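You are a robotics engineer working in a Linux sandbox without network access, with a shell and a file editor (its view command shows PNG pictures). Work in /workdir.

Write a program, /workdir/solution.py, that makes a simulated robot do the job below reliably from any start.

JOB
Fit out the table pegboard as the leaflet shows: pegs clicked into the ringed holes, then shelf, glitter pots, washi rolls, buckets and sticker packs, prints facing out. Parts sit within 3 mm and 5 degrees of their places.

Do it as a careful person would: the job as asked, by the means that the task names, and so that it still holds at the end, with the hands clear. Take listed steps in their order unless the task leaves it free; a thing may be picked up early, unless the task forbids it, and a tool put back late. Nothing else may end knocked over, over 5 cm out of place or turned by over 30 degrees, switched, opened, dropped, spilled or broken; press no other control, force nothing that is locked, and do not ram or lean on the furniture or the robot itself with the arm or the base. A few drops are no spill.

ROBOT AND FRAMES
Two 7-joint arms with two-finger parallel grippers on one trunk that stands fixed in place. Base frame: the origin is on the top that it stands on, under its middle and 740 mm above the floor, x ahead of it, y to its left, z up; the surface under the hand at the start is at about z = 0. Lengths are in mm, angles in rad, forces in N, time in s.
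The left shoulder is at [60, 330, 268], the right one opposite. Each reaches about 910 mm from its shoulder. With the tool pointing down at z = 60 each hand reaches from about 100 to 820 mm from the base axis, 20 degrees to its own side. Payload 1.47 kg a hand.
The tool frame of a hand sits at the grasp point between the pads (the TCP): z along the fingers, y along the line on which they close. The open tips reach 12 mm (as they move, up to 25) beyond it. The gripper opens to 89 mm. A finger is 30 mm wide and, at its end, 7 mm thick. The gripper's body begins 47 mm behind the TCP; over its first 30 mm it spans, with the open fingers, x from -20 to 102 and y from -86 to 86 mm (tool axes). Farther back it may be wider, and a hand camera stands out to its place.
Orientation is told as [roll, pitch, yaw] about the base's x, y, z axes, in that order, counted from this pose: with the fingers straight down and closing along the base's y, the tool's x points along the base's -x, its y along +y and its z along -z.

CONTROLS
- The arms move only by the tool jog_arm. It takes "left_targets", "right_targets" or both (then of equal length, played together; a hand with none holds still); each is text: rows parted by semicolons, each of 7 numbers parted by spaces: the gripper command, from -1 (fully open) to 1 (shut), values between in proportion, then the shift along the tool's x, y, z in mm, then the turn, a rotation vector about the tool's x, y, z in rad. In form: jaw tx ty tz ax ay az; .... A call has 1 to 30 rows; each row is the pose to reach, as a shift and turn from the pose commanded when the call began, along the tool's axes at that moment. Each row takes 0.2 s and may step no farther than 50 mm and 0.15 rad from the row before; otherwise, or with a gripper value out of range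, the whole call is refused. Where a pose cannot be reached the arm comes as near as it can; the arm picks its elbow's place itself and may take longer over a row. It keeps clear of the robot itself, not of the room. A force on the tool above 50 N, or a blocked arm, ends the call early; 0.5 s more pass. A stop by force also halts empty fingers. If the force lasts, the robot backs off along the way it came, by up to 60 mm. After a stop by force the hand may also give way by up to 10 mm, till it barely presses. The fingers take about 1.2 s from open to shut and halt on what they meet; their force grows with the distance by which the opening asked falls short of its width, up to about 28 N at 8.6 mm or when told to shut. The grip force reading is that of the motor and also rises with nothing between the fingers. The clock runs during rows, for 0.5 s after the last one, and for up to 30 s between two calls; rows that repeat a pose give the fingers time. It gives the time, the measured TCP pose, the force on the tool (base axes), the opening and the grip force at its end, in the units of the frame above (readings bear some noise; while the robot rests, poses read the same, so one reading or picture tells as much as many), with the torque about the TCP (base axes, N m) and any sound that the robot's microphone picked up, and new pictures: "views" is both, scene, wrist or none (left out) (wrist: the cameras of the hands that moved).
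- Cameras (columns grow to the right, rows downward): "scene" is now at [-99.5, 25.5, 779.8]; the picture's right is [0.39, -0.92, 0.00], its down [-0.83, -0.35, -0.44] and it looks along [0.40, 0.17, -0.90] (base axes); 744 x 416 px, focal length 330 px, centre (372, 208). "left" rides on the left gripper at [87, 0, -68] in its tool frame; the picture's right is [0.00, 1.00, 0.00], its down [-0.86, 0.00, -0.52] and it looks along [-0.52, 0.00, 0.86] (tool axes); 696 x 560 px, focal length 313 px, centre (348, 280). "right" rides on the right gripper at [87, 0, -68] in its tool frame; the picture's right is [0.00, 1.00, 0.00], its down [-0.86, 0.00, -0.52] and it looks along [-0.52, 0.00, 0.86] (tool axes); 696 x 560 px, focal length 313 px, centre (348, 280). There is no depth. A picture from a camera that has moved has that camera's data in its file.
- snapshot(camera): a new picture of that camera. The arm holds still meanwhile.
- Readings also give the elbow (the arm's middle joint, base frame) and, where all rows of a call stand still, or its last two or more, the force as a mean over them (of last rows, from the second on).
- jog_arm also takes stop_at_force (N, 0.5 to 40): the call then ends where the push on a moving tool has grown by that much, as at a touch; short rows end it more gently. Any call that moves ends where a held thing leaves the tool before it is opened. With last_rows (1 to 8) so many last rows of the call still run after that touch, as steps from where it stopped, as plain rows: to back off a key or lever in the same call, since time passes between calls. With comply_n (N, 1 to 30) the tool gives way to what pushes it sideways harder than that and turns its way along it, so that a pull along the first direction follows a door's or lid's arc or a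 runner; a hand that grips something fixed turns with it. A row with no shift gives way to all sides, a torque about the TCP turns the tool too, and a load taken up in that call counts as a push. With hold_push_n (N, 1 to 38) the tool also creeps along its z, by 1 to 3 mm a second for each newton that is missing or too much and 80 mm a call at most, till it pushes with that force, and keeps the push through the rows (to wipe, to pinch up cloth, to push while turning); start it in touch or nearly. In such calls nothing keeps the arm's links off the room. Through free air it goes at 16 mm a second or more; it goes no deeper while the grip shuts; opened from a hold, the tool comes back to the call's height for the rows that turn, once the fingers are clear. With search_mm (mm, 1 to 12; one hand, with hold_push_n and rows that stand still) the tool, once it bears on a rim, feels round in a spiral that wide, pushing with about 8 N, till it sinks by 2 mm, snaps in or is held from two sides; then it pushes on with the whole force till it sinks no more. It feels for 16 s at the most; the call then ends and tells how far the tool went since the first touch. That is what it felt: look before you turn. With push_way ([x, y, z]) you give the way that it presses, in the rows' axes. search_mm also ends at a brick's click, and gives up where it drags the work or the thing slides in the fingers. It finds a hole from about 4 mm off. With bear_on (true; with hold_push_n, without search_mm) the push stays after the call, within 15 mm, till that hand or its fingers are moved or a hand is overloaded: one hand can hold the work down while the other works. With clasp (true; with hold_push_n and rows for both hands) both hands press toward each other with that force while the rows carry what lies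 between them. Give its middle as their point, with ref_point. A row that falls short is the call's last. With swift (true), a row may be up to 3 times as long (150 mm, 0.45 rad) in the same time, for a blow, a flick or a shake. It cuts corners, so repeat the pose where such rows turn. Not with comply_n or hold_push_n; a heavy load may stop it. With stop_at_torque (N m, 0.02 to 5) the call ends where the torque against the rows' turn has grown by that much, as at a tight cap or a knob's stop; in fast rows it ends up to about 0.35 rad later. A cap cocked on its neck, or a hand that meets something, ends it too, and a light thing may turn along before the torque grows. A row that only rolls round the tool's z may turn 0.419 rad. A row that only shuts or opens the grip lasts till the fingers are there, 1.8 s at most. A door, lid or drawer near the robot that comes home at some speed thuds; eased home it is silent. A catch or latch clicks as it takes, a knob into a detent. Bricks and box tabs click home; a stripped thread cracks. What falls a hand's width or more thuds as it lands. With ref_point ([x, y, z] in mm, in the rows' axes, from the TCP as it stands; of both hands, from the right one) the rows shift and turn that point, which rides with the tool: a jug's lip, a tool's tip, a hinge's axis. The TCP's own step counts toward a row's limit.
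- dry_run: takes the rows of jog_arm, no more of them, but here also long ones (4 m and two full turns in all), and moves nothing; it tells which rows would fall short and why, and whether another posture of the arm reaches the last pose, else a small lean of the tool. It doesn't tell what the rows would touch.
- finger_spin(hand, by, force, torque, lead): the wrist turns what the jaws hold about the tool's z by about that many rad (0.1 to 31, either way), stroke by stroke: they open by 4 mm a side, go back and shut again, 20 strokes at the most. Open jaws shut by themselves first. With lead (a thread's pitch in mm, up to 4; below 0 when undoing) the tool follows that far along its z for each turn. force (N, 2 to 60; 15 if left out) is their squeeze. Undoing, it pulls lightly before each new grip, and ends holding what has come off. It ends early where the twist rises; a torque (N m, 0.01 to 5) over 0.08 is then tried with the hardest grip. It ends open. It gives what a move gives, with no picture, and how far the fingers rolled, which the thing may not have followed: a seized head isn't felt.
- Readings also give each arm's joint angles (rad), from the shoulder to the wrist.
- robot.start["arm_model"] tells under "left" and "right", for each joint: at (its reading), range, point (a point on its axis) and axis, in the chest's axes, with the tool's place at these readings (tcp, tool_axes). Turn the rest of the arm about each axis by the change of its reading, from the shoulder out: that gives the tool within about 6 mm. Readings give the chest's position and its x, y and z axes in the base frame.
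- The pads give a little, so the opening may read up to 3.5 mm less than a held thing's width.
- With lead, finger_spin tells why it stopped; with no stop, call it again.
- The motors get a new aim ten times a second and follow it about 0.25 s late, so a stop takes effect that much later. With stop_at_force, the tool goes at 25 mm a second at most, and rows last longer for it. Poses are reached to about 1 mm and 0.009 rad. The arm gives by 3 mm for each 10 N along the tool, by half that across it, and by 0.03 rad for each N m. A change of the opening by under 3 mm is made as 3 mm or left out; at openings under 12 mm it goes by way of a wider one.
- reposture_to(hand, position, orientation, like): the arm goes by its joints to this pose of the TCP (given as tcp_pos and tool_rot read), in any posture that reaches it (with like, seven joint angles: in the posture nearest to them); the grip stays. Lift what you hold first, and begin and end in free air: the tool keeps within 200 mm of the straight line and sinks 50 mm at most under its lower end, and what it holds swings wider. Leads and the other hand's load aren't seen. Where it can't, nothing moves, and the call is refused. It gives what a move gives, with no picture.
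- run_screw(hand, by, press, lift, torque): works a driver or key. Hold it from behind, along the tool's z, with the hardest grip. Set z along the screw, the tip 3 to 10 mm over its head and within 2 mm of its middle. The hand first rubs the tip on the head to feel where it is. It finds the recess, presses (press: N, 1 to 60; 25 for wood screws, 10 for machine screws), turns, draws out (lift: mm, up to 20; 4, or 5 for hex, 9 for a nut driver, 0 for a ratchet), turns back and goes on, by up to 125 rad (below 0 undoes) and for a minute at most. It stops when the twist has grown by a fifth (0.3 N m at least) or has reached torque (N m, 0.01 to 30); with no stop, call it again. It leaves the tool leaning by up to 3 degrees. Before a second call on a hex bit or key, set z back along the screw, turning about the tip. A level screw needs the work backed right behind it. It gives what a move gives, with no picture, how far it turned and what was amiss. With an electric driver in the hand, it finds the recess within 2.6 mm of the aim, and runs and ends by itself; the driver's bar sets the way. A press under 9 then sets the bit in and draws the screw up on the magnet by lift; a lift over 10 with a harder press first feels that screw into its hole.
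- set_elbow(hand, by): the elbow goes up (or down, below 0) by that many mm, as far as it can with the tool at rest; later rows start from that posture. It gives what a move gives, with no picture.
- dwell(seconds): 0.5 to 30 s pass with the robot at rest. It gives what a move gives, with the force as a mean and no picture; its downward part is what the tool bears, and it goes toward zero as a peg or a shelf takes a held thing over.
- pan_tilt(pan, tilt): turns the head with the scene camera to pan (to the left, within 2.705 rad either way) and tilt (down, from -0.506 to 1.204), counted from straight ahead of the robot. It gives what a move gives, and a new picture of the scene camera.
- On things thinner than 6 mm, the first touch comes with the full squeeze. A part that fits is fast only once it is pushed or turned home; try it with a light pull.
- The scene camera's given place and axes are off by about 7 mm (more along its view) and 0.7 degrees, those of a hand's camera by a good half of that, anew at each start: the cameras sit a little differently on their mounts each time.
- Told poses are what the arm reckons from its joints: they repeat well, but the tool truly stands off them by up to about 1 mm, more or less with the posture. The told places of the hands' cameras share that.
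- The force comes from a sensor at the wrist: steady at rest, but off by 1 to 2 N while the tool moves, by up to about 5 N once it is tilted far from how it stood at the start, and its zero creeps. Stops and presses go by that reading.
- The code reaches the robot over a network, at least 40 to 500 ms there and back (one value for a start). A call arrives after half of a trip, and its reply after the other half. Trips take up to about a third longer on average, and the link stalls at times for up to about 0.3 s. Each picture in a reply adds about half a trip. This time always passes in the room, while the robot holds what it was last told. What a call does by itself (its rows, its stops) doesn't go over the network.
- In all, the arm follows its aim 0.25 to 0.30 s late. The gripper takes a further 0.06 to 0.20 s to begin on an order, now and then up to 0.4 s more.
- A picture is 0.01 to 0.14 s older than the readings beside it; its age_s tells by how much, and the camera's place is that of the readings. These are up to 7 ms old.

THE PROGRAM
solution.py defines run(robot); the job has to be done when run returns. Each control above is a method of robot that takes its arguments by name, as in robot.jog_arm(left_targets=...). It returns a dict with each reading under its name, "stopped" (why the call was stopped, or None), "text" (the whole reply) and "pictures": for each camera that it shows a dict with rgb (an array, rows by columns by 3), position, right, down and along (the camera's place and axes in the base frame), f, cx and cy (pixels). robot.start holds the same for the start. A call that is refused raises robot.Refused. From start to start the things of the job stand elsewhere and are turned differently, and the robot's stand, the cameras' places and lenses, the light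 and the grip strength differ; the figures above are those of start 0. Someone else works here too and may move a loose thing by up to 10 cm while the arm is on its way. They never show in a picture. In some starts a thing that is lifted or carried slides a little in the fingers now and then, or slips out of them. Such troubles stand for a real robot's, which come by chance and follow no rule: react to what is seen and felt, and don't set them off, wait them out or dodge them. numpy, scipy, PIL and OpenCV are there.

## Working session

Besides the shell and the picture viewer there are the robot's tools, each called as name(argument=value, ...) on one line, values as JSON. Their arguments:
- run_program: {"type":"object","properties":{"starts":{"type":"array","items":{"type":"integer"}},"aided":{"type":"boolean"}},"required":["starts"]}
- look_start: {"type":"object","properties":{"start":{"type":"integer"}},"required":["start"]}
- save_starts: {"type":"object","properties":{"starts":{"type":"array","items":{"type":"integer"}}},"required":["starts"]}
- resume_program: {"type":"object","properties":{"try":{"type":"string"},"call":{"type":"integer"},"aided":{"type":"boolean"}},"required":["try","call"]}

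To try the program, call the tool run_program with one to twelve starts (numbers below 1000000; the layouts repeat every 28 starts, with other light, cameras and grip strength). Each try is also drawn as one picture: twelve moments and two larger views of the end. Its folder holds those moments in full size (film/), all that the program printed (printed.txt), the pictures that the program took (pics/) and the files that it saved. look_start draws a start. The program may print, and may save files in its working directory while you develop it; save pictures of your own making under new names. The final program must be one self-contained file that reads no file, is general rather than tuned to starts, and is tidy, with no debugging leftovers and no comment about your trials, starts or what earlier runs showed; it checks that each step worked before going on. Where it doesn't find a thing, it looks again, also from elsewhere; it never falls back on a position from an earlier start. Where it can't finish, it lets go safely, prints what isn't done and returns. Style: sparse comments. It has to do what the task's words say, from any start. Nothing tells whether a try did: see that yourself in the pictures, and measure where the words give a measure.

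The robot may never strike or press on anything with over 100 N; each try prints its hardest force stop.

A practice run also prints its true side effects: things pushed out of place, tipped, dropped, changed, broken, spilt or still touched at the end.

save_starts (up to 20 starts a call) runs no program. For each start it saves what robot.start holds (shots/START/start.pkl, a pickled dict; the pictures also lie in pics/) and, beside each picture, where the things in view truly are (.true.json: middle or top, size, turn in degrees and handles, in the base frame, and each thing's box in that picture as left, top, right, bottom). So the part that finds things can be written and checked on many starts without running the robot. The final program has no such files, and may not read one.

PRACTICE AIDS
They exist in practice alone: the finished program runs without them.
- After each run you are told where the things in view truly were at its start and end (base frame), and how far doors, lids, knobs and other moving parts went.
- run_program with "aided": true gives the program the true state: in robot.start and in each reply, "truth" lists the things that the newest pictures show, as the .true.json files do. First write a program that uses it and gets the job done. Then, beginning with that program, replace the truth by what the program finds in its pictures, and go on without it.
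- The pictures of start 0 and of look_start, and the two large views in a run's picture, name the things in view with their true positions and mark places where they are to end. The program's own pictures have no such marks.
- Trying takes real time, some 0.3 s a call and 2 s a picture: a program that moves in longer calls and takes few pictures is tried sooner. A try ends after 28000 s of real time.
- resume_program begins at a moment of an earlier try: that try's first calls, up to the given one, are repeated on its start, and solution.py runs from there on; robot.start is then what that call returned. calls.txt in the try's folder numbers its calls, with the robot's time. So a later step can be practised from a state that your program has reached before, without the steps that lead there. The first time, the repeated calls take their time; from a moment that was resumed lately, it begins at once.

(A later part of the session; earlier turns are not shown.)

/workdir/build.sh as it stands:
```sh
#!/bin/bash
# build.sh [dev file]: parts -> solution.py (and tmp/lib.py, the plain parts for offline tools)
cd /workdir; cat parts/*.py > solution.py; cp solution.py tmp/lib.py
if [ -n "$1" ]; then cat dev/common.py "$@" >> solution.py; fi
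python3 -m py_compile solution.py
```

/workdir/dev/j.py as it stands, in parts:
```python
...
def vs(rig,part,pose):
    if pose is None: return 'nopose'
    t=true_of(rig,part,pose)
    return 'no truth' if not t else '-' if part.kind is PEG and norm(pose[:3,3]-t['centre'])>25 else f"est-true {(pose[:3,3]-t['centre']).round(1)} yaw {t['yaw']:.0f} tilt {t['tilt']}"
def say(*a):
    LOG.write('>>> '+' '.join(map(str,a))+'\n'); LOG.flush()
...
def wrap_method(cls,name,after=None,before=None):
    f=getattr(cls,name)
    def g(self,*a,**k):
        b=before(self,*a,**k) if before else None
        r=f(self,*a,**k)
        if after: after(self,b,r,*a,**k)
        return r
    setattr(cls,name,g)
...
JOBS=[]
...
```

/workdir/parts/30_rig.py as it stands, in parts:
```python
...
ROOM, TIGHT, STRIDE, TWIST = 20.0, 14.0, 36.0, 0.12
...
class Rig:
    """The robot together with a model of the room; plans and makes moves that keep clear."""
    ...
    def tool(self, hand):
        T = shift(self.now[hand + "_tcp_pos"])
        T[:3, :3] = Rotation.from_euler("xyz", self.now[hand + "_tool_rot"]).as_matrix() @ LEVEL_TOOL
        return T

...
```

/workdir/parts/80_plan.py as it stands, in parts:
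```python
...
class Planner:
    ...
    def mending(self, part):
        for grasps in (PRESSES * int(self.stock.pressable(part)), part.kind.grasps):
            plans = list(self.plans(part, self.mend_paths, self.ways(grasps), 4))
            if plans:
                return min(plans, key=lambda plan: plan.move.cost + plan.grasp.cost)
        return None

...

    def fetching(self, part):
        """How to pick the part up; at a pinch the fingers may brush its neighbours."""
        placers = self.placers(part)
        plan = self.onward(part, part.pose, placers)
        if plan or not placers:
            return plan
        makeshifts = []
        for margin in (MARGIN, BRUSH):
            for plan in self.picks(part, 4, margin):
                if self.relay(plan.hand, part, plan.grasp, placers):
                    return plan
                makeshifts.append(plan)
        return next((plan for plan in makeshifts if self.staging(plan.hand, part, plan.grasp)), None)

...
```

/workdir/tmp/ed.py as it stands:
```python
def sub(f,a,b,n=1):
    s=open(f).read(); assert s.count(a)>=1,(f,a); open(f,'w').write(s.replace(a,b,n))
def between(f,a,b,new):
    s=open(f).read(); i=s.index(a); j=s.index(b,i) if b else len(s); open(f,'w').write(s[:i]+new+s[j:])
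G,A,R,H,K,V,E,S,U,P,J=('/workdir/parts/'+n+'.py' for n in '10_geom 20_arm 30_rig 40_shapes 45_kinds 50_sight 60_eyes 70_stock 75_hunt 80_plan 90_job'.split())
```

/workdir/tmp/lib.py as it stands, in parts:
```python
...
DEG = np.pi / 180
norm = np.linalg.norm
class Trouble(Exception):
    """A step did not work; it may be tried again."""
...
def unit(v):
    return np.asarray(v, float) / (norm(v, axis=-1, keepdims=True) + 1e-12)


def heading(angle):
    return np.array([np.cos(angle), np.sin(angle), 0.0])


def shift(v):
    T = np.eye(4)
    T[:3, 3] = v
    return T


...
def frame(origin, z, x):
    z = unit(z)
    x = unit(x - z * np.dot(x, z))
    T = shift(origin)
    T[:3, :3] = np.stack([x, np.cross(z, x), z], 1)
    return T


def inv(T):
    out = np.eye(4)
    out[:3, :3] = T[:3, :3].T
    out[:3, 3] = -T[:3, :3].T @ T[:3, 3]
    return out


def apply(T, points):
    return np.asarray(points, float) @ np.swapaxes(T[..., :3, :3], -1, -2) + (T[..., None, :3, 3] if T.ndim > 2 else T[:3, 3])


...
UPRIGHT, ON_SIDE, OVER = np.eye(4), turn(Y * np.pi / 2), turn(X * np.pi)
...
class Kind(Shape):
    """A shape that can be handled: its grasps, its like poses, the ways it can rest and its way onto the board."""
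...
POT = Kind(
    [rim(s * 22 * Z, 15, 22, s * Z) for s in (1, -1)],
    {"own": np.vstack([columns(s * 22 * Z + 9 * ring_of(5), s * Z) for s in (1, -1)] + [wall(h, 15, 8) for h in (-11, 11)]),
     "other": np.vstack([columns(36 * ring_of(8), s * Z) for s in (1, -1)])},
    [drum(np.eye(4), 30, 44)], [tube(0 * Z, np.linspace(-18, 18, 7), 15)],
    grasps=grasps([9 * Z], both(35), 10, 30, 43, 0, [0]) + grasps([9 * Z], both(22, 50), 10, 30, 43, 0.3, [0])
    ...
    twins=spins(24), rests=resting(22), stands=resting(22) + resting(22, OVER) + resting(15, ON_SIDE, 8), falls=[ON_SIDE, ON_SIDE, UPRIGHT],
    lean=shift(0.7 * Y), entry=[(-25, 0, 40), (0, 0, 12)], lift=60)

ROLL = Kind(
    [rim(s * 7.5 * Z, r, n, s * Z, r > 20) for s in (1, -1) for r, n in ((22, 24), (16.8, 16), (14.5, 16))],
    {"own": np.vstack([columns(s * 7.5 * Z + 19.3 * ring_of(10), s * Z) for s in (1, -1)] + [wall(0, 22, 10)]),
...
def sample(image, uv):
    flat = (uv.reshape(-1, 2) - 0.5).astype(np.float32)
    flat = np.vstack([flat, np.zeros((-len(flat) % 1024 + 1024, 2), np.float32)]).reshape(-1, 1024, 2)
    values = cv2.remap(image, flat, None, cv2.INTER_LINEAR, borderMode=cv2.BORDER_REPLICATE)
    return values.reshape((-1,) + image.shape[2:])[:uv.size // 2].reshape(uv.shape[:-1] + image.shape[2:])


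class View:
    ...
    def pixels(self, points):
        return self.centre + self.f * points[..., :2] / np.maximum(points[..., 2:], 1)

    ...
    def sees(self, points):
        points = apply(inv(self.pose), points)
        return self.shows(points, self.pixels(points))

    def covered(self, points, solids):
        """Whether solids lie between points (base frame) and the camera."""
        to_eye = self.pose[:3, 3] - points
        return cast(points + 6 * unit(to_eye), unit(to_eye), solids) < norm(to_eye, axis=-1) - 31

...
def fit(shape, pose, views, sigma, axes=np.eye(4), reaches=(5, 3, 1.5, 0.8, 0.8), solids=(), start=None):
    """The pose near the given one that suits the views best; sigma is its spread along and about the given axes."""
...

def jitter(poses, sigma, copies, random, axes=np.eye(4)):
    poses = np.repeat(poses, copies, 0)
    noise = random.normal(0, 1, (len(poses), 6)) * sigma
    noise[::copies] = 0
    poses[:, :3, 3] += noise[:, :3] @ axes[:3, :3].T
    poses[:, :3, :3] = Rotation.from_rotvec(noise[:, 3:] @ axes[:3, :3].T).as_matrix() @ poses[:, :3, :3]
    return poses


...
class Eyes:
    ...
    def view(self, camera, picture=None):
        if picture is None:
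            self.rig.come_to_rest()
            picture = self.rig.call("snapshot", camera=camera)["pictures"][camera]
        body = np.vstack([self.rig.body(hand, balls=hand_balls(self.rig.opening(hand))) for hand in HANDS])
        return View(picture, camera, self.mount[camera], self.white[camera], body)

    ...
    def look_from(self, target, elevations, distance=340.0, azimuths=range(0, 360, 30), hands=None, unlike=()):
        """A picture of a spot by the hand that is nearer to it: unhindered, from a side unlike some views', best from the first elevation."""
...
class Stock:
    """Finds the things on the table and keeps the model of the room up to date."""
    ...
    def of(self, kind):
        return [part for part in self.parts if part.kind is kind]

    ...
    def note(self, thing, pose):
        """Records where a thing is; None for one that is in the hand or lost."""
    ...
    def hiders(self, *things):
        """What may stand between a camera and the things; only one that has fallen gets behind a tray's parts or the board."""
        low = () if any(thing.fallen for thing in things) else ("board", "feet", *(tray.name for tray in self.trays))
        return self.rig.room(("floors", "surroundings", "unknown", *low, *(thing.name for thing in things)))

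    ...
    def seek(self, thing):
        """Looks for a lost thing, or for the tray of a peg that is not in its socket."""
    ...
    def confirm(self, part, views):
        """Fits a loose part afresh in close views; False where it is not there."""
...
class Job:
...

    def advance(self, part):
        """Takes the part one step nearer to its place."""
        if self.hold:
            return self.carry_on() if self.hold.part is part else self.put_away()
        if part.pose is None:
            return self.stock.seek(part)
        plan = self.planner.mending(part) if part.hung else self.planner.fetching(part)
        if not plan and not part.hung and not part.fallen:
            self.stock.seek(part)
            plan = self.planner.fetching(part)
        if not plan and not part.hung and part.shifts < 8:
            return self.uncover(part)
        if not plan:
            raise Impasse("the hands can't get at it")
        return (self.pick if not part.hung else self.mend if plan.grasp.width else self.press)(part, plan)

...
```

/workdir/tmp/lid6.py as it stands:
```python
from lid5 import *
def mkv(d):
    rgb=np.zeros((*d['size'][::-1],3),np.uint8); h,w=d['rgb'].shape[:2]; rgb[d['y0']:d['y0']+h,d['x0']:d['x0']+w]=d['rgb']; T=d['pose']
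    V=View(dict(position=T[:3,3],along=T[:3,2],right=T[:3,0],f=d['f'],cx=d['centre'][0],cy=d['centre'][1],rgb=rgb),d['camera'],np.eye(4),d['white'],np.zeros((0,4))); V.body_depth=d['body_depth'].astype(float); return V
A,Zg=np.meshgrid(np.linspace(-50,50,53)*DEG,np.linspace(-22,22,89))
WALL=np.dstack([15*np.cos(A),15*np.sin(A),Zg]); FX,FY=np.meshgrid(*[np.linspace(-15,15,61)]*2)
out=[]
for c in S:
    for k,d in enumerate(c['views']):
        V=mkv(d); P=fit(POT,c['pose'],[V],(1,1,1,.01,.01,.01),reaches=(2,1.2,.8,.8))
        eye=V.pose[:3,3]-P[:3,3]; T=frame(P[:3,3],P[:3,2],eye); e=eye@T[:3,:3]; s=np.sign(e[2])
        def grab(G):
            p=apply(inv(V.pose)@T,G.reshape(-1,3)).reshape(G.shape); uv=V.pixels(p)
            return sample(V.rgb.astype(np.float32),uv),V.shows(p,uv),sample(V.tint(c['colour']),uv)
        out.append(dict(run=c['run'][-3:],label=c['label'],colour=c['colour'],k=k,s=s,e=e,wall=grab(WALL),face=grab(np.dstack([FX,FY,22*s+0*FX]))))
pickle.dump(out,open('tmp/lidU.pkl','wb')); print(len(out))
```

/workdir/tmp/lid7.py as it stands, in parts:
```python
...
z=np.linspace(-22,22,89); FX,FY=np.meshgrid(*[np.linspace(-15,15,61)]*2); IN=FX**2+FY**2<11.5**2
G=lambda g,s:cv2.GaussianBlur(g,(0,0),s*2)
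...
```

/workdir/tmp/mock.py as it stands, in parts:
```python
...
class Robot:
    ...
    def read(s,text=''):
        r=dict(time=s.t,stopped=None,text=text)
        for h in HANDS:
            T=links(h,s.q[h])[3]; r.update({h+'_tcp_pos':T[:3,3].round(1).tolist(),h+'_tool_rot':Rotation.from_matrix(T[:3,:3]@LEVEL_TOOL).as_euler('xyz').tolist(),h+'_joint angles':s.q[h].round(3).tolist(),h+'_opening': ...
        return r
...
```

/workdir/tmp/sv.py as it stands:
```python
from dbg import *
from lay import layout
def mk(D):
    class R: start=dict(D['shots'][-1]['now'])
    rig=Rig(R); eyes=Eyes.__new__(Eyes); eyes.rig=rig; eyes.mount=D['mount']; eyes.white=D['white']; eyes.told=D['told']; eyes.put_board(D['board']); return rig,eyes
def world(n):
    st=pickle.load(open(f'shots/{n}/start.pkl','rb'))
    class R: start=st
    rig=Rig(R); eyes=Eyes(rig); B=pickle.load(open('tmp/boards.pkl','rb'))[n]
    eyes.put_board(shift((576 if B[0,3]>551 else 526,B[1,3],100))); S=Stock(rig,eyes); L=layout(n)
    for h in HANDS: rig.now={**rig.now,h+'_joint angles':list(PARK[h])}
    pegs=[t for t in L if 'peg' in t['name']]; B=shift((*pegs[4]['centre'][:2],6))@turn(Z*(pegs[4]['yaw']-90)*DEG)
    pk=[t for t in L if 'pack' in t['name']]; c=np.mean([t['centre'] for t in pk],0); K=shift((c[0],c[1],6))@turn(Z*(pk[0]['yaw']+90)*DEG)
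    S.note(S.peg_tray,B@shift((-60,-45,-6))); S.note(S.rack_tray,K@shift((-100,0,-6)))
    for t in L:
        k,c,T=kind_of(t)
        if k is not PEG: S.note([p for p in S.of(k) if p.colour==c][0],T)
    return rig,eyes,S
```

```bash
cd /workdir && cat > tmp/lid8.py <<'E'
from lid7 import *
pc=lambda v:np.percentile(v,(0,3,10,25,50,75,90,100))
def ev(u,c0=40,ss=.35,sf=.9,p=98.5,lo=.4):
    g=np.log(u['wall'][0]+c0).mean(2); f=np.log(u['face'][0]+c0).mean(2); e=u['e']
    cw=(e[0]-15)/norm(e-(15,0,0)); cf=(abs(e[2])-22)/norm(e-(0,0,22*u['s']))
    d2=abs(np.diff(G(g,ss),2,0)).mean(1); zz=z[1:-1]
    seam=np.log(d2[abs(zz-11.25)<1.4].max()/d2[abs(zz+11.25)<1.4].max())
    L=-cv2.Laplacian(G(f,sf),cv2.CV_32F)[IN]; a,b=np.percentile(L-np.median(L),(100-p,p))
    return seam*(cw>lo),np.log(b/-a),cf>lo
for kw in ({},dict(ss=.25),dict(ss=.45),dict(c0=15),dict(c0=100),dict(sf=.7),dict(sf=1.1),dict(p=99.3),dict(p=97)):
    E=[ev(u,**kw) for u in U]; v=[e[0] for e in E if e[0]]
    a=[e[1] for e,u in zip(E,U) if e[2] and u['s']>0]; b=[e[1] for e,u in zip(E,U) if e[2] and u['s']<0]
    print(kw,f'seam {np.mean(v)/np.std(v):.2f}',pc(v)[:5],'lid',pc(a)[[0,2,4,6,7]],'base',pc(b)[[0,1,2,4,6]])
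E=[ev(u) for u in U]; C=collections.defaultdict(list)
for e,u in zip(E,U): C[u['label'],u['run'],u['colour']].append(e[0]-u['s']*e[2]*np.clip(2*(e[1]-.3),-1,1))
for lab in ('up','lying','down'):
    for n in (1,2,3,4): print(lab,n,pc([sum(v[:n]) for k,v in C.items() if k[0]==lab]))
E
OMP_NUM_THREADS=1 python tmp/lid8.py
```

```text
{} seam 1.63 [-0.5  -0.05  0.19  0.48  0.81] lid [-0.76 -0.23 -0.04  0.2   0.41] base [-0.26  0.01  0.17  0.87  1.18]
{'ss': 0.25} seam 1.61 [-0.28 -0.01  0.17  0.49  0.87] lid [-0.76 -0.23 -0.04  0.2   0.41] base [-0.26  0.01  0.17  0.87  1.18]
{'ss': 0.45} seam 1.60 [-0.72 -0.1   0.19  0.44  0.76] lid [-0.76 -0.23 -0.04  0.2   0.41] base [-0.26  0.01  0.17  0.87  1.18]
{'c0': 15} seam 1.62 [-0.33 -0.03  0.15  0.48  0.79] lid [-0.8  -0.26 -0.07  0.17  0.37] base [-0.14  0.04  0.2   0.84  1.16]
{'c0': 100} seam 1.61 [-0.62 -0.09  0.17  0.48  0.8 ] lid [-0.77 -0.21 -0.02  0.21  0.57] base [-0.35 -0.04  0.16  0.89  1.18]
{'sf': 0.7} seam 1.63 [-0.5  -0.05  0.19  0.48  0.81] lid [-0.67 -0.16 -0.02  0.11  0.3 ] base [-0.05  0.04  0.24  0.84  1.06]
{'sf': 1.1} seam 1.63 [-0.5  -0.05  0.19  0.48  0.81] lid [-1.01 -0.41 -0.03  0.36  0.93] base [-0.31 -0.2   0.11  0.8   1.2 ]
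{'p': 99.3} seam 1.63 [-0.5  -0.05  0.19  0.48  0.81] lid [-0.95 -0.3  -0.04  0.22  0.48] base [-0.22 -0.1   0.12  0.91  1.2 ]
{'p': 97} seam 1.63 [-0.5  -0.05  0.19  0.48  0.81] lid [-0.65 -0.19 -0.03  0.17  0.5 ] base [-0.25 -0.07  0.16  0.75  1.05]
up 1 [0.46 0.49 0.76 1.   1.34 1.48 1.65 1.94]
up 2 [1.49 1.54 1.85 2.19 2.52 3.08 3.26 4.57]
up 3 [2.1  2.23 2.51 2.76 3.17 3.64 4.09 4.6 ]
up 4 [2.1  2.23 2.51 2.76 3.17 3.64 4.09 4.6 ]
lying 1 [-0.5  -0.19  0.39  0.82  1.36  1.57  1.83  1.97]
lying 2 [0.14 0.37 0.73 1.55 2.56 3.1  3.59 4.96]
lying 3 [0.76 0.84 0.93 1.8  3.43 4.05 4.55 5.53]
lying 4 [1.2  1.39 1.46 2.28 4.07 4.82 5.44 6.29]
down 1 [0.49 0.64 0.92 1.24 1.79 2.3  2.4  3.53]
down 2 [2.27 2.31 2.47 3.14 3.84 4.34 4.55 6.98]
down 3 [ 2.81  2.96  3.72  5.17  5.72  6.23  6.81 10.04]
down 4 [ 3.56  3.81  4.72  6.17  6.72  7.23  7.75 11.04]
```

```bash
cd /workdir && cat > tmp/e.py <<'E'
from ed import *
sub(K,"ROLL = Kind(\n","""POT_SEAM = np.array([[15 * heading(a * DEG) + z * Z for a in range(-50, 51, 2)] for z in np.arange(8.5, 14.1, 0.5)])
POT_END = np.array([[(x / 2, y / 2, 22) for x in range(-18, 19)] for y in range(-18, 19)])

ROLL = Kind(
""")
sub(K,"entry=[(-25, 0, 40), (0, 0, 12)], lift=60)\n\nPOT_SEAM","entry=[(-25, 0, 40), (0, 0, 12)], lift=60)\nPOT_SEAM")
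sub(V,"def jitter(poses,",'''def lid_evidence(view, pose, solids):
    """Above zero where a pot's lid seems to be at its z end: a seam runs round under the lid, and the base is speckled."""
    eye, shades = view.pose[:3, 3], np.log(view.rgb + np.float32(40)).mean(2)
    pose = fit(POT, pose, [view], (1, 1, 1, 0.01, 0.01, 0.01), reaches=(2, 1.2, 0.8, 0.8), solids=solids)
    pose = frame(pose[:3, 3], pose[:3, 2], eye - pose[:3, 3])

    def patches(grid, normal, blur):
        for sign, T in ((1, pose), (-1, pose @ OVER)):
            points = apply(T, grid)
            if unit(eye - points.mean((0, 1))) @ T[:3, :3] @ normal > 0.35 and (view.sees(points) & ~view.covered(points, solids)).mean() > 0.8:
                yield sign, cv2.GaussianBlur(sample(shades, view.pixels(apply(inv(view.pose), points))), (0, 0), blur)

    seams = [sign * np.log(abs(np.diff(patch, 2, 0))[2:-2].mean(1).max() + 1e-4) for sign, patch in patches(POT_SEAM, X, 0.7)]
    evidence = sum(seams) * (len(seams) == 2)
    for sign, patch in patches(POT_END, Z, 1.4):
        bright, usual, dark = np.percentile(cv2.Laplacian(patch, cv2.CV_32F)[1:-1, 1:-1], (1.5, 50, 98.5))
        evidence -= sign * np.clip(2 * np.log((usual - bright + 1e-4) / (dark - usual + 1e-4)) - 0.6, -1, 1)
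    return evidence


def jitter(poses,''')
s=open(S).read()
open(S,'w').write(s.rstrip('\n')+'''

    def orient(self, pot):
        """Looks closely at a fallen pot, from side after side, till it is clear which end is the lid."""
        axis, views = pot.pose[:3, 2], []
        for side in (0, 180, 90, 270, 0):
            azimuths = np.arctan2(axis[1], axis[0]) / DEG + side + np.arange(-60, 61, 20)
            looks = (self.eyes.look_from(pot.pose[:3, 3], (42, 55, 70), distance, azimuths, unlike=views) for distance in (140, 200))
            views += itertools.islice(filter(None, looks), 1)
            if len(views) > 1 and not self.confirm(pot, views):
                return
            evidence = 0.3 * pot.pose[2, 2] + sum(lid_evidence(view, pot.pose, self.hiders(pot)) for view in views)
            if abs(evidence) > 2:
                break
        if evidence < 0:
            self.note(pot, pot.pose @ OVER)
''')
E
cd tmp && python e.py; cd ..; ./build.sh dev/j.py; cat > tmp/lid9.py <<'E'
from lid5 import *
import collections
exec(open('tmp/lid6.py').read().split('A,Zg')[0].split('\n',1)[1])
pc=lambda v:np.percentile(v,(0,3,10,25,50,75,90,100))
C={}
for c in S: C[c['label'],c['run'],c['colour']]=[lid_evidence(mkv(d),c['pose'],[]) for d in c['views']]
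for lab in ('up','lying','down'):
    for n in (1,2,3,4): print(lab,n,pc([sum(v[:n]) for k,v in C.items() if k[0]==lab]))
E
OMP_NUM_THREADS=1 timeout 400 python tmp/lid9.py
```

```text
up 1 [0.16 0.32 0.53 0.74 1.13 1.48 1.58 1.79]
up 2 [0.54 1.   1.33 1.98 2.43 2.85 3.04 4.08]
up 3 [0.49 1.31 2.04 2.5  2.98 3.42 3.91 5.08]
up 4 [0.49 1.31 2.04 2.5  2.98 3.42 3.91 5.08]
lying 1 [-0.5  -0.17  0.36  0.85  1.35  1.72  2.22  2.57]
lying 2 [0.19 0.41 0.84 1.85 2.85 3.46 4.58 5.49]
lying 3 [0.76 0.89 1.14 1.91 3.47 4.37 5.59 6.02]
lying 4 [1.26 1.42 1.63 2.62 4.61 5.33 6.21 6.81]
down 1 [0.74 0.85 1.07 1.71 2.1  2.34 2.43 3.36]
down 2 [1.6  1.82 2.48 3.68 4.16 4.55 4.75 6.8 ]
down 3 [1.98 2.41 3.45 5.42 6.3  6.97 7.06 9.73]
down 4 [ 2.98  3.41  4.45  6.16  7.3   7.94  8.06 10.73]
```

```bash
cd /workdir && cat > tmp/e.py <<'E'
from ed import *
sub(J,"""        plan = self.planner.mending(part) if part.hung else self.planner.fetching(part)
        if not plan and not part.hung and not part.fallen:
            self.stock.seek(part)
            plan = self.planner.fetching(part)
""","""        plan = self.planner.mending(part) if part.hung else self.fetching(part)
        if not plan and not part.hung and not part.fallen:
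            self.stock.seek(part)
            plan = self.fetching(part)
""")
sub(J,"    def advance(self, part):",'''    def fetching(self, part):
        if part.kind is POT and part.fallen:
            self.stock.orient(part)
        return self.planner.fetching(part)

    def advance(self, part):''')
open('/workdir/dev/j.py','a').write('''
_le=lid_evidence; LE={}
def lid_evidence(v,*a):
    LE[v.n]=r=_le(v,*a); return r
wrap_method(Stock,'orient',before=lambda s,p:LE.clear() or p.pose,after=lambda s,b,r,p:say(f'  orient {p.name}',{k:round(float(v),1) for k,v in LE.items()},'axis',p.pose[:3,2].round(2),'flipped',b[:3,2]@p.pose[:3,2]<0,vs(s.rig,p,p.pose)))
''')
E
cd tmp && python e.py; cd ..
cat > dev/lids2.py <<'E'

_R=[None]; DROPS={}; CHOSEN=[]
def _plan(j,b,r,robot):
    _R[0]=R=np.random.default_rng(int(abs(robot.start['pictures']['scene']['f']*1e4+robot.start['pictures']['scene']['position'][0]*1e3))%2**31)
    st=j.stock; CHOSEN.extend([*st.shelf.needs,st.shelf,*st.of(POT)])
    for p,n in zip(st.of(POT),R.permutation(3)): DROPS[p.name]=int(n)
    say('DROPS',DROPS)
wrap_method(Job,'__init__',after=_plan)
_work=Job.work_on
Job.work_on=lambda j,p,a:_work(j,p,a) if p in CHOSEN else None
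_fo=Job.fit_out
def _fit(j):
    _fo(j)
    if getattr(j,'second',0):
        for p in j.stock.parts: p.done=p.done or p not in CHOSEN
        for p in j.stock.of(POT): say('FINAL',p.name,p.done,vs(j.rig,p,p.pose))
    j.second=1
Job.fit_out=_fit
_jog=Rig.jog
def _open(j):
    h=j.hold.hand; asked=j.rig.asked[h]; _jog(j.rig,h,opening=j.hold.grasp.gape+25,rest=5); _jog(j.rig,h,opening=asked,rest=5)
    raise Trouble('dev drop')
def _dropjog(self,hand,path=(),opening=None,step=25.0,rest=0,**o):
    j=JOBS[0]
    if j.hold and j.hold.hand==hand and DROPS.get(j.hold.part.name) in (0,1) and step==STRIDE+5:
        DROPS.pop(j.hold.part.name); k=int((.3+.7*_R[0].random())*len(path))+1
        _jog(self,hand,path[:k],step=step); _open(j)
    return _jog(self,hand,path,opening,step,rest,**o)
Rig.jog=_dropjog
CAP=2600
_put=Job.put_on
def _dropput(j,path):
    how=DROPS.pop(j.hold.part.name,None)
    if how is None: return _put(j,path)
    h=j.hold.hand; _jog(j.rig,h,[shift(-X*_R[0].uniform(5,50))@j.rig.tool(h)]); _open(j)
Job.put_on=_dropput
E
cat > dev/tmpz.py <<'E'
for _p in (0,):
    def _sv(S,f=Stock.survey): pass
_adv0=Job.work_on
def _w(j,p,a):
    if p.kind is POT: p.fallen=True
    _adv0(j,p,a)
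Job.work_on=_w
E
./build.sh dev/j.py dev/tmpz.py; OMP_NUM_THREADS=1 timeout 200 python tmp/mock.py 4 'gold pot,shelf' | tail -8; grep '>>>' tmp/mock/log.txt | grep -v search | grep -A6 orient | cut -c1-150 | head -20; ./build.sh dev/j.py dev/lids2.py
```

```text
Not done: blue pot (what it rests on is not in place).
Not done: black roll (what it rests on is not in place).
Not done: pink roll (what it rests on is not in place).
Not done: teal roll (what it rests on is not in place).
Not done: teal bucket (what it rests on is not in place).
Not done: red bucket (what it rests on is not in place).
Not done: star pack (what it rests on is not in place).
Not done: dot pack (what it rests on is not in place).
>>>   orient gold pot {14: -0.1, 15: 2.1} axis [0. 0. 1.] flipped False no truth
>>> pick gold pot t158 #94 left cost 2.9 g0
>>>   confirm v16l,17l False L0.14 moved [0. 0. 0.] no truth
>>>  place t174 #107 cost 1.7
>>>   measure v18l,19r L0.27 slide [-0. -0. -0.  0. -0.  0.] arm [0. 0. 0.] w 18.000249999999998 no truth
>>>   peck 1 [ -0.  -0. -10.] [0 0 0]
>>>   check gold pot v20l,21r False L0.20 done False off [0. 0. 0. 0. 0. 0.] no truth
```

run_program(starts=[263,264,265,266,267,268,269,270,271,272], aided=true)

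```text
start 263: the program ran to its end; ended at 1514 s after 635 calls; force stops 0; side effects: none; picture: runs/033_start263/film.png
truly, at the start (base frame, mm): pot shelf middle [194.0, 515.0, 15.0], turned 27.0 degrees; gold glitter pot middle [441.0, 459.0, 28.0], turned -153.0 degrees; pink glitter pot middle [355.0, 407.0, 28.0], turned 70.0 degrees; blue glitter pot middle [402.0, 421.0, 28.0], turned 103.0 degrees; black dotted washi roll middle [257.0, -118.0, 14.0], turned 90.0 degrees; pink dotted washi roll middle [99.0, -57.0, 8.0], turned -179.0 degrees; teal dotted washi roll middle [127.0, 67.0, 8.0], turned -135.0 degrees; teal mini bucket middle [325.0, -92.0, 54.0], turned -177.0 degrees; red mini bucket middle [360.0, -19.0, 54.0], turned -95.0 degrees; star sticker pack middle [445.0, -95.0, 53.0], turned -90.0 degrees; dot sticker pack middle [445.0, 15.0, 53.0], turned -90.0 degrees; beech peg middle [331.0, 574.0, 49.0], turned 103.0 degrees; beech peg middle [341.0, 530.0, 49.0], turned 103.0 degrees; beech peg middle [352.0, 486.0, 49.0], turned 103.0 degrees; beech peg middle [375.0, 584.0, 49.0], turned 103.0 degrees; beech peg middle [385.0, 540.0, 49.0], turned 103.0 degrees
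truly, at the end (base frame, mm): pot shelf middle [543.0, 369.0, 248.0], turned 90.0 degrees; gold glitter pot middle [543.0, 429.0, 273.0], turned -153.0 degrees; pink glitter pot middle [542.0, 369.0, 272.0], turned -34.0 degrees; blue glitter pot middle [542.0, 309.0, 272.0], turned -41.0 degrees; black dotted washi roll middle [257.0, -118.0, 14.0], turned 90.0 degrees; pink dotted washi roll middle [99.0, -57.0, 8.0], turned -179.0 degrees; teal dotted washi roll middle [127.0, 67.0, 8.0], turned -135.0 degrees; teal mini bucket middle [325.0, -92.0, 54.0], turned -177.0 degrees; red mini bucket middle [360.0, -19.0, 54.0], turned -95.0 degrees; star sticker pack middle [445.0, -95.0, 53.0], turned -90.0 degrees; dot sticker pack middle [445.0, 15.0, 53.0], turned -90.0 degrees; beech peg middle [331.0, 574.0, 49.0], turned 103.0 degrees; beech peg middle [341.0, 530.0, 49.0], turned 103.0 degrees; beech peg middle [551.0, 440.0, 239.0], turned 89.0 degrees; beech peg middle [385.0, 540.0, 49.0], turned 103.0 degrees; beech peg middle [395.0, 496.0, 49.0], turned 103.0 degrees

start 264: the program ran to its end; ended at 1529 s after 685 calls; force stops 0; side effects: none; picture: runs/033_start264/film.png
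truly, at the start (base frame, mm): pot shelf middle [216.0, 356.0, 16.0], turned 82.0 degrees; gold glitter pot middle [413.0, 342.0, 28.0], turned -97.0 degrees; pink glitter pot middle [299.0, 469.0, 28.0], turned 159.0 degrees; blue glitter pot middle [497.0, 260.0, 22.0], turned 25.0 degrees; black dotted washi roll middle [80.0, -157.0, 8.0], turned -118.0 degrees; pink dotted washi roll middle [260.0, -106.0, 14.0], turned 121.0 degrees; teal dotted washi roll middle [110.0, -49.0, 8.0], turned -118.0 degrees; teal mini bucket middle [347.0, -158.0, 54.0], turned 150.0 degrees; red mini bucket middle [357.0, -59.0, 54.0], turned 151.0 degrees; star sticker pack middle [445.0, -195.0, 53.0], turned -90.0 degrees; dot sticker pack middle [445.0, -85.0, 53.0], turned -90.0 degrees; beech peg middle [350.0, 497.0, 49.0], turned 79.0 degrees; beech peg middle [341.0, 452.0, 49.0], turned 79.0 degrees; beech peg middle [332.0, 408.0, 49.0], turned 79.0 degrees; beech peg middle [394.0, 488.0, 49.0], turned 79.0 degrees; beech peg middle [385.0, 444.0, 49.0], turned 79.0 degrees
truly, at the end (base frame, mm): pot shelf middle [544.0, 271.0, 248.0], turned 90.0 degrees; gold glitter pot middle [544.0, 330.0, 273.0], turned 3.0 degrees; pink glitter pot middle [544.0, 271.0, 273.0], turned 125.0 degrees; black dotted washi roll middle [80.0, -157.0, 8.0], turned -118.0 degrees; pink dotted washi roll middle [260.0, -106.0, 14.0], turned 121.0 degrees; teal dotted washi roll middle [110.0, -49.0, 8.0], turned -118.0 degrees; teal mini bucket middle [347.0, -158.0, 54.0], turned 150.0 degrees; red mini bucket middle [350.0, -72.0, 54.0], turned 146.0 degrees; star sticker pack middle [445.0, -195.0, 53.0], turned -90.0 degrees; dot sticker pack middle [445.0, -85.0, 53.0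], turned -90.0 degrees; beech peg middle [349.0, 497.0, 49.0], turned 79.0 degrees; beech peg middle [340.0, 453.0, 49.0], turned 79.0 degrees; beech peg middle [332.0, 408.0, 49.0], turned 79.0 degrees; beech peg middle [384.0, 444.0, 49.0], turned 79.0 degrees; beech peg middle [376.0, 400.0, 49.0], turned 79.0 degrees; beech peg middle [437.0, 479.0, 49.0], turned 79.0 degrees
Not done: blue pot (it is not to be found).

start 265: the program ran to its end; ended at 1331 s after 586 calls; force stops 0; side effects: none; picture: runs/033_start265/film.png
truly, at the start (base frame, mm): pot shelf middle [169.0, 464.0, 15.0], turned -27.0 degrees; gold glitter pot middle [458.0, 425.0, 28.0], turned 90.0 degrees; pink glitter pot middle [306.0, 426.0, 28.0], turned -41.0 degrees; blue glitter pot middle [386.0, 412.0, 28.0], turned 112.0 degrees; black dotted washi roll middle [182.0, 26.0, 8.0], turned -82.0 degrees; pink dotted washi roll middle [110.0, -19.0, 8.0], turned -54.0 degrees; teal dotted washi roll middle [257.0, -40.0, 14.0], turned 90.0 degrees; teal mini bucket middle [322.0, -97.0, 54.0], turned 93.0 degrees; red mini bucket middle [313.0, 58.0, 54.0], turned 136.0 degrees; star sticker pack middle [445.0, -95.0, 53.0], turned -90.0 degrees; dot sticker pack middle [439.0, 15.0, 54.0], turned -90.0 degrees; beech peg middle [364.0, 590.0, 49.0], turned 90.0 degrees; beech peg middle [363.0, 545.0, 49.0], turned 90.0 degrees; beech peg middle [363.0, 500.0, 49.0], turned 90.0 degrees; beech peg middle [409.0, 590.0, 49.0], turned 90.0 degrees; beech peg middle [408.0, 545.0, 49.0], turned 90.0 degrees
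truly, at the end (base frame, mm): pot shelf middle [543.0, 370.0, 248.0], turned -90.0 degrees; gold glitter pot middle [543.0, 431.0, 272.0], turned 41.0 degrees; pink glitter pot middle [543.0, 370.0, 272.0], turned -4.0 degrees; blue glitter pot middle [544.0, 310.0, 272.0], turned -20.0 degrees; black dotted washi roll middle [182.0, 26.0, 8.0], turned -82.0 degrees; pink dotted washi roll middle [110.0, -19.0, 8.0], turned -54.0 degrees; teal dotted washi roll middle [257.0, -40.0, 14.0], turned 90.0 degrees; teal mini bucket middle [322.0, -97.0, 54.0], turned 93.0 degrees; red mini bucket middle [313.0, 58.0, 54.0], turned 136.0 degrees; star sticker pack middle [445.0, -95.0, 53.0], turned -90.0 degrees; dot sticker pack middle [439.0, 15.0, 54.0], turned -90.0 degrees; beech peg middle [364.0, 590.0, 49.0], turned 90.0 degrees; beech peg middle [363.0, 545.0, 49.0], turned 90.0 degrees; beech peg middle [363.0, 500.0, 49.0], turned 90.0 degrees; beech peg middle [550.0, 440.0, 239.0], turned 89.0 degrees; beech peg middle [408.0, 545.0, 49.0], turned 90.0 degrees

start 266: the program ran to its end; ended at 2635 s after 1059 calls; force stops 0; side effects: none; picture: runs/033_start266/film.png
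truly, at the start (base frame, mm): pot shelf middle [204.0, 292.0, 16.0], turned -105.0 degrees; gold glitter pot middle [438.0, 282.0, 28.0], turned -43.0 degrees; pink glitter pot middle [315.0, 281.0, 28.0], turned 43.0 degrees; blue glitter pot middle [419.0, 344.0, 28.0], turned 161.0 degrees; black dotted washi roll middle [266.0, -293.0, 14.0], turned 108.0 degrees; pink dotted washi roll middle [232.0, -181.0, 14.0], turned -102.0 degrees; teal dotted washi roll middle [85.0, -235.0, 8.0], turned 67.0 degrees; teal mini bucket middle [361.0, -233.0, 54.0], turned 115.0 degrees; red mini bucket middle [342.0, -88.0, 54.0], turned -76.0 degrees; star sticker pack middle [445.0, -245.0, 53.0], turned -90.0 degrees; dot sticker pack middle [445.0, -135.0, 53.0], turned -90.0 degrees; beech peg middle [320.0, 467.0, 49.0], turned 96.0 degrees; beech peg middle [325.0, 422.0, 49.0], turned 96.0 degrees; beech peg middle [329.0, 377.0, 49.0], turned 96.0 degrees; beech peg middle [365.0, 472.0, 49.0], turned 96.0 degrees; beech peg middle [369.0, 427.0, 49.0], turned 96.0 degrees
truly, at the end (base frame, mm): pot shelf middle [544.0, 220.0, 248.0], turned 90.0 degrees; gold glitter pot middle [545.0, 281.0, 273.0], turned -162.0 degrees; pink glitter pot middle [544.0, 220.0, 272.0], turned -10.0 degrees; blue glitter pot middle [-4.0, 71.0, 15.0], turned -130.0 degrees; black dotted washi roll middle [266.0, -293.0, 14.0], turned 108.0 degrees; pink dotted washi roll middle [232.0, -181.0, 14.0], turned -102.0 degrees; teal dotted washi roll middle [85.0, -235.0, 8.0], turned 67.0 degrees; teal mini bucket middle [361.0, -233.0, 54.0], turned 115.0 degrees; red mini bucket middle [342.0, -88.0, 54.0], turned -76.0 degrees; star sticker pack middle [445.0, -245.0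, 53.0], turned -90.0 degrees; dot sticker pack middle [445.0, -135.0, 53.0], turned -90.0 degrees; beech peg middle [320.0, 467.0, 49.0], turned 96.0 degrees; beech peg middle [324.0, 422.0, 49.0], turned 96.0 degrees; beech peg middle [329.0, 377.0, 49.0], turned 96.0 degrees; beech peg middle [369.0, 427.0, 49.0], turned 96.0 degrees; beech peg middle [374.0, 382.0, 49.0], turned 96.0 degrees
Traceback (most recent call last):
  File "solution.py", line 2749, in run
    try: _run(robot)
         ~~~~^^^^^^^
  File "solution.py", line 2604, in run
    job.fit_out()
    ~~~~~~~~~~~^^
  File "solution.py", line 2777, in _fit
    _fo(j)
    ~~~^^^
  File "solution.py", line 2584, in fit_out
    self.work_on(part, patient)
    ~~~~~~~~~~~~^^^^^^^^^^^^^^^
  File "solution.py", line 2774, in <lambda>
    Job.work_on=lambda j,p,a:_work(j,p,a) if p in CHOSEN else None
                             ~~~~~^^^^^^^
  File "solution.py", line 2572, in work_on
    self.advance(part)
    ~~~~~~~~~~~~^^^^^^
  File "solution.py", line 2688, in g
    b=before(self,*a,**k) if before else None
      ~~~~~~^^^^^^^^^^^^^
  File "solution.py", line 2756, in _cap
    if j.rig.now['time']>CAP: raise RuntimeError('time cap')
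                              ^^^^^^^^^^^^^^^^^^^^^^^^^^^^^^
RuntimeError: time cap

start 267: the program ran to its end; ended at 1655 s after 697 calls; force stops 1, the hardest at 51 N; side effects: none; picture: runs/033_start267/film.png
truly, at the start (base frame, mm): pot shelf middle [253.0, 557.0, 16.0], turned 98.0 degrees; gold glitter pot middle [459.0, 400.0, 28.0], turned 78.0 degrees; pink glitter pot middle [307.0, 415.0, 28.0], turned -26.0 degrees; blue glitter pot middle [380.0, 457.0, 28.0], turned 167.0 degrees; black dotted washi roll middle [129.0, 3.0, 8.0], turned 140.0 degrees; pink dotted washi roll middle [277.0, 3.0, 14.0], turned -117.0 degrees; teal dotted washi roll middle [133.0, -116.0, 8.0], turned -113.0 degrees; teal mini bucket middle [348.0, -116.0, 54.0], turned -109.0 degrees; red mini bucket middle [371.0, 3.0, 54.0], turned 29.0 degrees; star sticker pack middle [445.0, -95.0, 53.0], turned -90.0 degrees; dot sticker pack middle [445.0, 15.0, 53.0], turned -90.0 degrees; beech peg middle [360.0, 590.0, 49.0], turned 90.0 degrees; beech peg middle [360.0, 545.0, 49.0], turned 90.0 degrees; beech peg middle [360.0, 500.0, 49.0], turned 90.0 degrees; beech peg middle [405.0, 590.0, 49.0], turned 90.0 degrees; beech peg middle [405.0, 545.0, 49.0], turned 90.0 degrees
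truly, at the end (base frame, mm): pot shelf middle [543.0, 368.0, 248.0], turned -91.0 degrees; gold glitter pot middle [544.0, 428.0, 273.0], turned -129.0 degrees; pink glitter pot middle [544.0, 368.0, 273.0], turned 179.0 degrees; blue glitter pot middle [542.0, 307.0, 272.0], turned -7.0 degrees; black dotted washi roll middle [129.0, 3.0, 8.0], turned 140.0 degrees; pink dotted washi roll middle [277.0, 3.0, 14.0], turned -117.0 degrees; teal dotted washi roll middle [133.0, -116.0, 8.0], turned -113.0 degrees; teal mini bucket middle [348.0, -116.0, 54.0], turned -109.0 degrees; red mini bucket middle [371.0, 3.0, 54.0], turned 29.0 degrees; star sticker pack middle [445.0, -95.0, 53.0], turned -90.0 degrees; dot sticker pack middle [445.0, 15.0, 53.0], turned -90.0 degrees; beech peg middle [360.0, 590.0, 49.0], turned 90.0 degrees; beech peg middle [360.0, 545.0, 49.0], turned 90.0 degrees; beech peg middle [360.0, 500.0, 49.0], turned 90.0 degrees; beech peg middle [551.0, 440.0, 239.0], turned 89.0 degrees; beech peg middle [405.0, 545.0, 49.0], turned 90.0 degrees

start 268: the program ran to its end; ended at 1751 s after 711 calls; force stops 0; side effects: none; picture: runs/033_start268/film.png
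truly, at the start (base frame, mm): pot shelf middle [229.0, 492.0, 15.0], turned -151.0 degrees; gold glitter pot middle [436.0, 321.0, 28.0], turned -74.0 degrees; pink glitter pot middle [309.0, 349.0, 28.0], turned 47.0 degrees; blue glitter pot middle [383.0, 351.0, 28.0], turned 84.0 degrees; black dotted washi roll middle [86.0, -198.0, 8.0], turned 141.0 degrees; pink dotted washi roll middle [156.0, -79.0, 8.0], turned 5.0 degrees; teal dotted washi roll middle [252.0, -221.0, 14.0], turned 154.0 degrees; teal mini bucket middle [399.0, -113.0, 54.0], turned 90.0 degrees; red mini bucket middle [360.0, -31.0, 54.0], turned -62.0 degrees; star sticker pack middle [452.0, -183.0, 53.0], turned -89.0 degrees; dot sticker pack middle [450.0, -73.0, 53.0], turned -89.0 degrees; beech peg middle [366.0, 519.0, 49.0], turned 84.0 degrees; beech peg middle [361.0, 474.0, 49.0], turned 84.0 degrees; beech peg middle [356.0, 429.0, 49.0], turned 84.0 degrees; beech peg middle [411.0, 514.0, 49.0], turned 84.0 degrees; beech peg middle [406.0, 469.0, 49.0], turned 84.0 degrees
truly, at the end (base frame, mm): pot shelf middle [543.0, 270.0, 248.0], turned -90.0 degrees; gold glitter pot middle [542.0, 328.0, 273.0], turned -152.0 degrees; pink glitter pot middle [543.0, 270.0, 273.0], turned 27.0 degrees; blue glitter pot middle [543.0, 208.0, 272.0], turned 108.0 degrees; black dotted washi roll middle [86.0, -198.0, 8.0], turned 141.0 degrees; pink dotted washi roll middle [156.0, -79.0, 8.0], turned 5.0 degrees; teal dotted washi roll middle [252.0, -221.0, 14.0], turned 154.0 degrees; teal mini bucket middle [399.0, -113.0, 54.0], turned 90.0 degrees; red mini bucket middle [360.0, -31.0, 54.0], turned -62.0 degrees; star sticker pack middle [452.0, -183.0, 53.0],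 turned -89.0 degrees; dot sticker pack middle [450.0, -73.0, 53.0], turned -89.0 degrees; beech peg middle [366.0, 519.0, 49.0], turned 84.0 degrees; beech peg middle [361.0, 474.0, 49.0], turned 84.0 degrees; beech peg middle [356.0, 429.0, 49.0], turned 84.0 degrees; beech peg middle [406.0, 469.0, 49.0], turned 84.0 degrees; beech peg middle [401.0, 425.0, 49.0], turned 84.0 degrees

start 269: the program ran to its end; ended at 1845 s after 783 calls; force stops 0; side effects: none; picture: runs/033_start269/film.png
truly, at the start (base frame, mm): pot shelf middle [82.0, 502.0, 12.0], turned 63.0 degrees; gold glitter pot middle [377.0, 552.0, 28.0], turned -73.0 degrees; pink glitter pot middle [500.0, 651.0, 22.0], turned 80.0 degrees; blue glitter pot middle [304.0, 584.0, 28.0], turned -91.0 degrees; black dotted washi roll middle [115.0, 141.0, 8.0], turned -176.0 degrees; pink dotted washi roll middle [159.0, 73.0, 8.0], turned 177.0 degrees; teal dotted washi roll middle [264.0, -40.0, 14.0], turned -169.0 degrees; teal mini bucket middle [382.0, -30.0, 54.0], turned 2.0 degrees; red mini bucket middle [356.0, 100.0, 54.0], turned -113.0 degrees; star sticker pack middle [445.0, 5.0, 53.0], turned -90.0 degrees; dot sticker pack middle [445.0, 115.0, 53.0], turned -90.0 degrees; beech peg middle [360.0, 690.0, 49.0], turned 90.0 degrees; beech peg middle [360.0, 645.0, 49.0], turned 90.0 degrees; beech peg middle [360.0, 600.0, 49.0], turned 90.0 degrees; beech peg middle [405.0, 690.0, 49.0], turned 90.0 degrees; beech peg middle [405.0, 645.0, 49.0], turned 90.0 degrees
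truly, at the end (base frame, mm): pot shelf middle [543.0, 470.0, 248.0], turned 89.0 degrees; gold glitter pot middle [544.0, 529.0, 273.0], turned 48.0 degrees; pink glitter pot middle [544.0, 470.0, 273.0], turned 95.0 degrees; blue glitter pot middle [543.0, 409.0, 273.0], turned -139.0 degrees; black dotted washi roll middle [115.0, 141.0, 8.0], turned -176.0 degrees; pink dotted washi roll middle [159.0, 73.0, 8.0], turned 177.0 degrees; teal dotted washi roll middle [264.0, -40.0, 14.0], turned -169.0 degrees; teal mini bucket middle [382.0, -30.0, 54.0], turned 2.0 degrees; red mini bucket middle [356.0, 100.0, 54.0], turned -113.0 degrees; star sticker pack middle [445.0, 5.0, 53.0], turned -90.0 degrees; dot sticker pack middle [445.0, 115.0, 53.0], turned -90.0 degrees; beech peg middle [360.0, 645.0, 49.0], turned 90.0 degrees; beech peg middle [360.0, 600.0, 49.0], turned 90.0 degrees; beech peg middle [551.0, 540.0, 239.0], turned -170.0 degrees; beech peg middle [405.0, 645.0, 49.0], turned 90.0 degrees; beech peg middle [405.0, 600.0, 49.0], turned 90.0 degrees

start 270: the program ran to its end; ended at 1301 s after 557 calls; force stops 0; side effects: none; picture: runs/033_start270/film.png
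truly, at the start (base frame, mm): pot shelf middle [158.0, 67.0, 16.0], turned -10.0 degrees; gold glitter pot middle [367.0, 38.0, 28.0], turned 78.0 degrees; pink glitter pot middle [253.0, 152.0, 28.0], turned -126.0 degrees; blue glitter pot middle [304.0, 64.0, 28.0], turned 172.0 degrees; black dotted washi roll middle [208.0, -398.0, 14.0], turned -112.0 degrees; pink dotted washi roll middle [207.0, -312.0, 14.0], turned 90.0 degrees; teal mini bucket middle [332.0, -434.0, 54.0], turned 130.0 degrees; red mini bucket middle [315.0, -302.0, 54.0], turned -12.0 degrees; star sticker pack middle [395.0, -445.0, 53.0], turned -90.0 degrees; dot sticker pack middle [395.0, -335.0, 53.0], turned -90.0 degrees; beech peg middle [308.0, 219.0, 49.0], turned 78.0 degrees; beech peg middle [299.0, 175.0, 49.0], turned 78.0 degrees; beech peg middle [289.0, 131.0, 49.0], turned 78.0 degrees; beech peg middle [352.0, 210.0, 49.0], turned 78.0 degrees; beech peg middle [343.0, 166.0, 49.0], turned 78.0 degrees; beech peg middle [333.0, 122.0, 49.0], turned 78.0 degrees
truly, at the end (base frame, mm): pot shelf middle [494.0, 21.0, 248.0], turned 90.0 degrees; gold glitter pot middle [493.0, 82.0, 273.0], turned 18.0 degrees; pink glitter pot middle [495.0, 21.0, 273.0], turned -79.0 degrees; blue glitter pot middle [495.0, -39.0, 273.0], turned -108.0 degrees; black dotted washi roll middle [208.0, -398.0, 14.0], turned -112.0 degrees; pink dotted washi roll middle [207.0, -312.0, 14.0], turned 90.0 degrees; teal dotted washi roll middle [63.0, -463.0, 8.0], turned 49.0 degrees; teal mini bucket middle [332.0, -434.0, 54.0], turned 130.0 degrees; red mini bucket middle [315.0, -302.0, 54.0], turned -12.0 degrees; star sticker pack middle [395.0, -445.0, 53.0], turned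 -90.0 degrees; dot sticker pack middle [395.0, -335.0, 53.0], turned -90.0 degrees; beech peg middle [308.0, 219.0, 49.0], turned 78.0 degrees; beech peg middle [299.0, 175.0, 49.0], turned 78.0 degrees; beech peg middle [289.0, 131.0, 49.0], turned 78.0 degrees; beech peg middle [501.0, 90.0, 239.0], turned -96.0 degrees; beech peg middle [343.0, 166.0, 49.0], turned 78.0 degrees

start 271: the program ran to its end; ended at 1660 s after 659 calls; force stops 0; side effects: none; picture: runs/033_start271/film.png
truly, at the start (base frame, mm): pot shelf middle [143.0, 607.0, 15.0], turned 56.0 degrees; gold glitter pot middle [401.0, 583.0, 28.0], turned 43.0 degrees; pink glitter pot middle [288.0, 576.0, 28.0], turned -17.0 degrees; blue glitter pot middle [346.0, 557.0, 28.0], turned 94.0 degrees; black dotted washi roll middle [62.0, 140.0, 8.0], turned 99.0 degrees; pink dotted washi roll middle [209.0, 166.0, 14.0], turned -99.0 degrees; teal dotted washi roll middle [92.0, 210.0, 8.0], turned 86.0 degrees; teal mini bucket middle [329.0, 39.0, 54.0], turned 165.0 degrees; red mini bucket middle [279.0, 219.0, 54.0], turned -72.0 degrees; star sticker pack middle [401.0, 75.0, 53.0], turned -90.0 degrees; dot sticker pack middle [401.0, 185.0, 53.0], turned -90.0 degrees; beech peg middle [301.0, 720.0, 49.0], turned 94.0 degrees; beech peg middle [304.0, 675.0, 49.0], turned 94.0 degrees; beech peg middle [307.0, 630.0, 49.0], turned 94.0 degrees; beech peg middle [346.0, 723.0, 49.0], turned 94.0 degrees; beech peg middle [349.0, 678.0, 49.0], turned 94.0 degrees
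truly, at the end (base frame, mm): pot shelf middle [494.0, 521.0, 248.0], turned -90.0 degrees; gold glitter pot middle [494.0, 581.0, 273.0], turned -49.0 degrees; blue glitter pot middle [495.0, 462.0, 273.0], turned -3.0 degrees; black dotted washi roll middle [62.0, 140.0, 8.0], turned 99.0 degrees; pink dotted washi roll middle [209.0, 166.0, 14.0], turned -99.0 degrees; teal dotted washi roll middle [92.0, 210.0, 8.0], turned 86.0 degrees; teal mini bucket middle [329.0, 39.0, 54.0], turned 165.0 degrees; red mini bucket middle [279.0, 219.0, 54.0], turned -72.0 degrees; star sticker pack middle [401.0, 75.0, 53.0], turned -90.0 degrees; dot sticker pack middle [401.0, 185.0, 53.0], turned -90.0 degrees; beech peg middle [301.0, 720.0, 49.0], turned 94.0 degrees; beech peg middle [304.0, 675.0, 49.0], turned 94.0 degrees; beech peg middle [307.0, 630.0, 49.0], turned 94.0 degrees; beech peg middle [500.0, 590.0, 239.0], turned 84.0 degrees; beech peg middle [349.0, 678.0, 49.0], turned 94.0 degrees; beech peg middle [352.0, 633.0, 49.0], turned 94.0 degrees
Not done: pink pot (it is not to be found).

start 272: the program ran to its end; ended at 1149 s after 481 calls; force stops 0; side effects: none; picture: runs/033_start272/film.png
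truly, at the start (base frame, mm): pot shelf middle [201.0, 172.0, 15.0], turned -45.0 degrees; gold glitter pot middle [440.0, 42.0, 28.0], turned 84.0 degrees; pink glitter pot middle [322.0, 37.0, 28.0], turned 159.0 degrees; blue glitter pot middle [339.0, 83.0, 28.0], turned -11.0 degrees; black dotted washi roll middle [208.0, -455.0, 14.0], turned 73.0 degrees; teal dotted washi roll middle [223.0, -351.0, 14.0], turned -70.0 degrees; teal mini bucket middle [344.0, -452.0, 54.0], turned -82.0 degrees; red mini bucket middle [330.0, -307.0, 54.0], turned 71.0 degrees; star sticker pack middle [395.0, -489.0, 53.0], turned -107.0 degrees; dot sticker pack middle [427.0, -384.0, 53.0], turned -107.0 degrees; beech peg middle [364.0, 216.0, 49.0], turned 84.0 degrees; beech peg middle [359.0, 171.0, 49.0], turned 84.0 degrees; beech peg middle [354.0, 127.0, 49.0], turned 84.0 degrees; beech peg middle [408.0, 211.0, 49.0], turned 84.0 degrees; beech peg middle [403.0, 166.0, 49.0], turned 84.0 degrees; beech peg middle [398.0, 122.0, 49.0], turned 84.0 degrees
truly, at the end (base frame, mm): pot shelf middle [544.0, -30.0, 248.0], turned 90.0 degrees; gold glitter pot middle [545.0, 30.0, 273.0], turned -133.0 degrees; pink glitter pot middle [544.0, -30.0, 273.0], turned 163.0 degrees; blue glitter pot middle [544.0, -90.0, 273.0], turned 13.0 degrees; black dotted washi roll middle [208.0, -455.0, 14.0], turned 73.0 degrees; pink dotted washi roll middle [127.0, -455.0, 8.0], turned 116.0 degrees; teal dotted washi roll middle [223.0, -351.0, 14.0], turned -70.0 degrees; teal mini bucket middle [344.0, -452.0, 54.0], turned -82.0 degrees; red mini bucket middle [330.0, -307.0, 54.0], turned 71.0 degrees; star sticker pack middle [395.0, -489.0, 53.0], turned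 -107.0 degrees; dot sticker pack middle [427.0, -384.0, 53.0], turned -107.0 degrees; beech peg middle [364.0, 216.0, 49.0], turned 84.0 degrees; beech peg middle [359.0, 171.0, 49.0], turned 84.0 degrees; beech peg middle [354.0, 127.0, 49.0], turned 84.0 degrees; beech peg middle [551.0, 40.0, 239.0], turned -91.0 degrees; beech peg middle [403.0, 166.0, 49.0], turned 84.0 degrees
```

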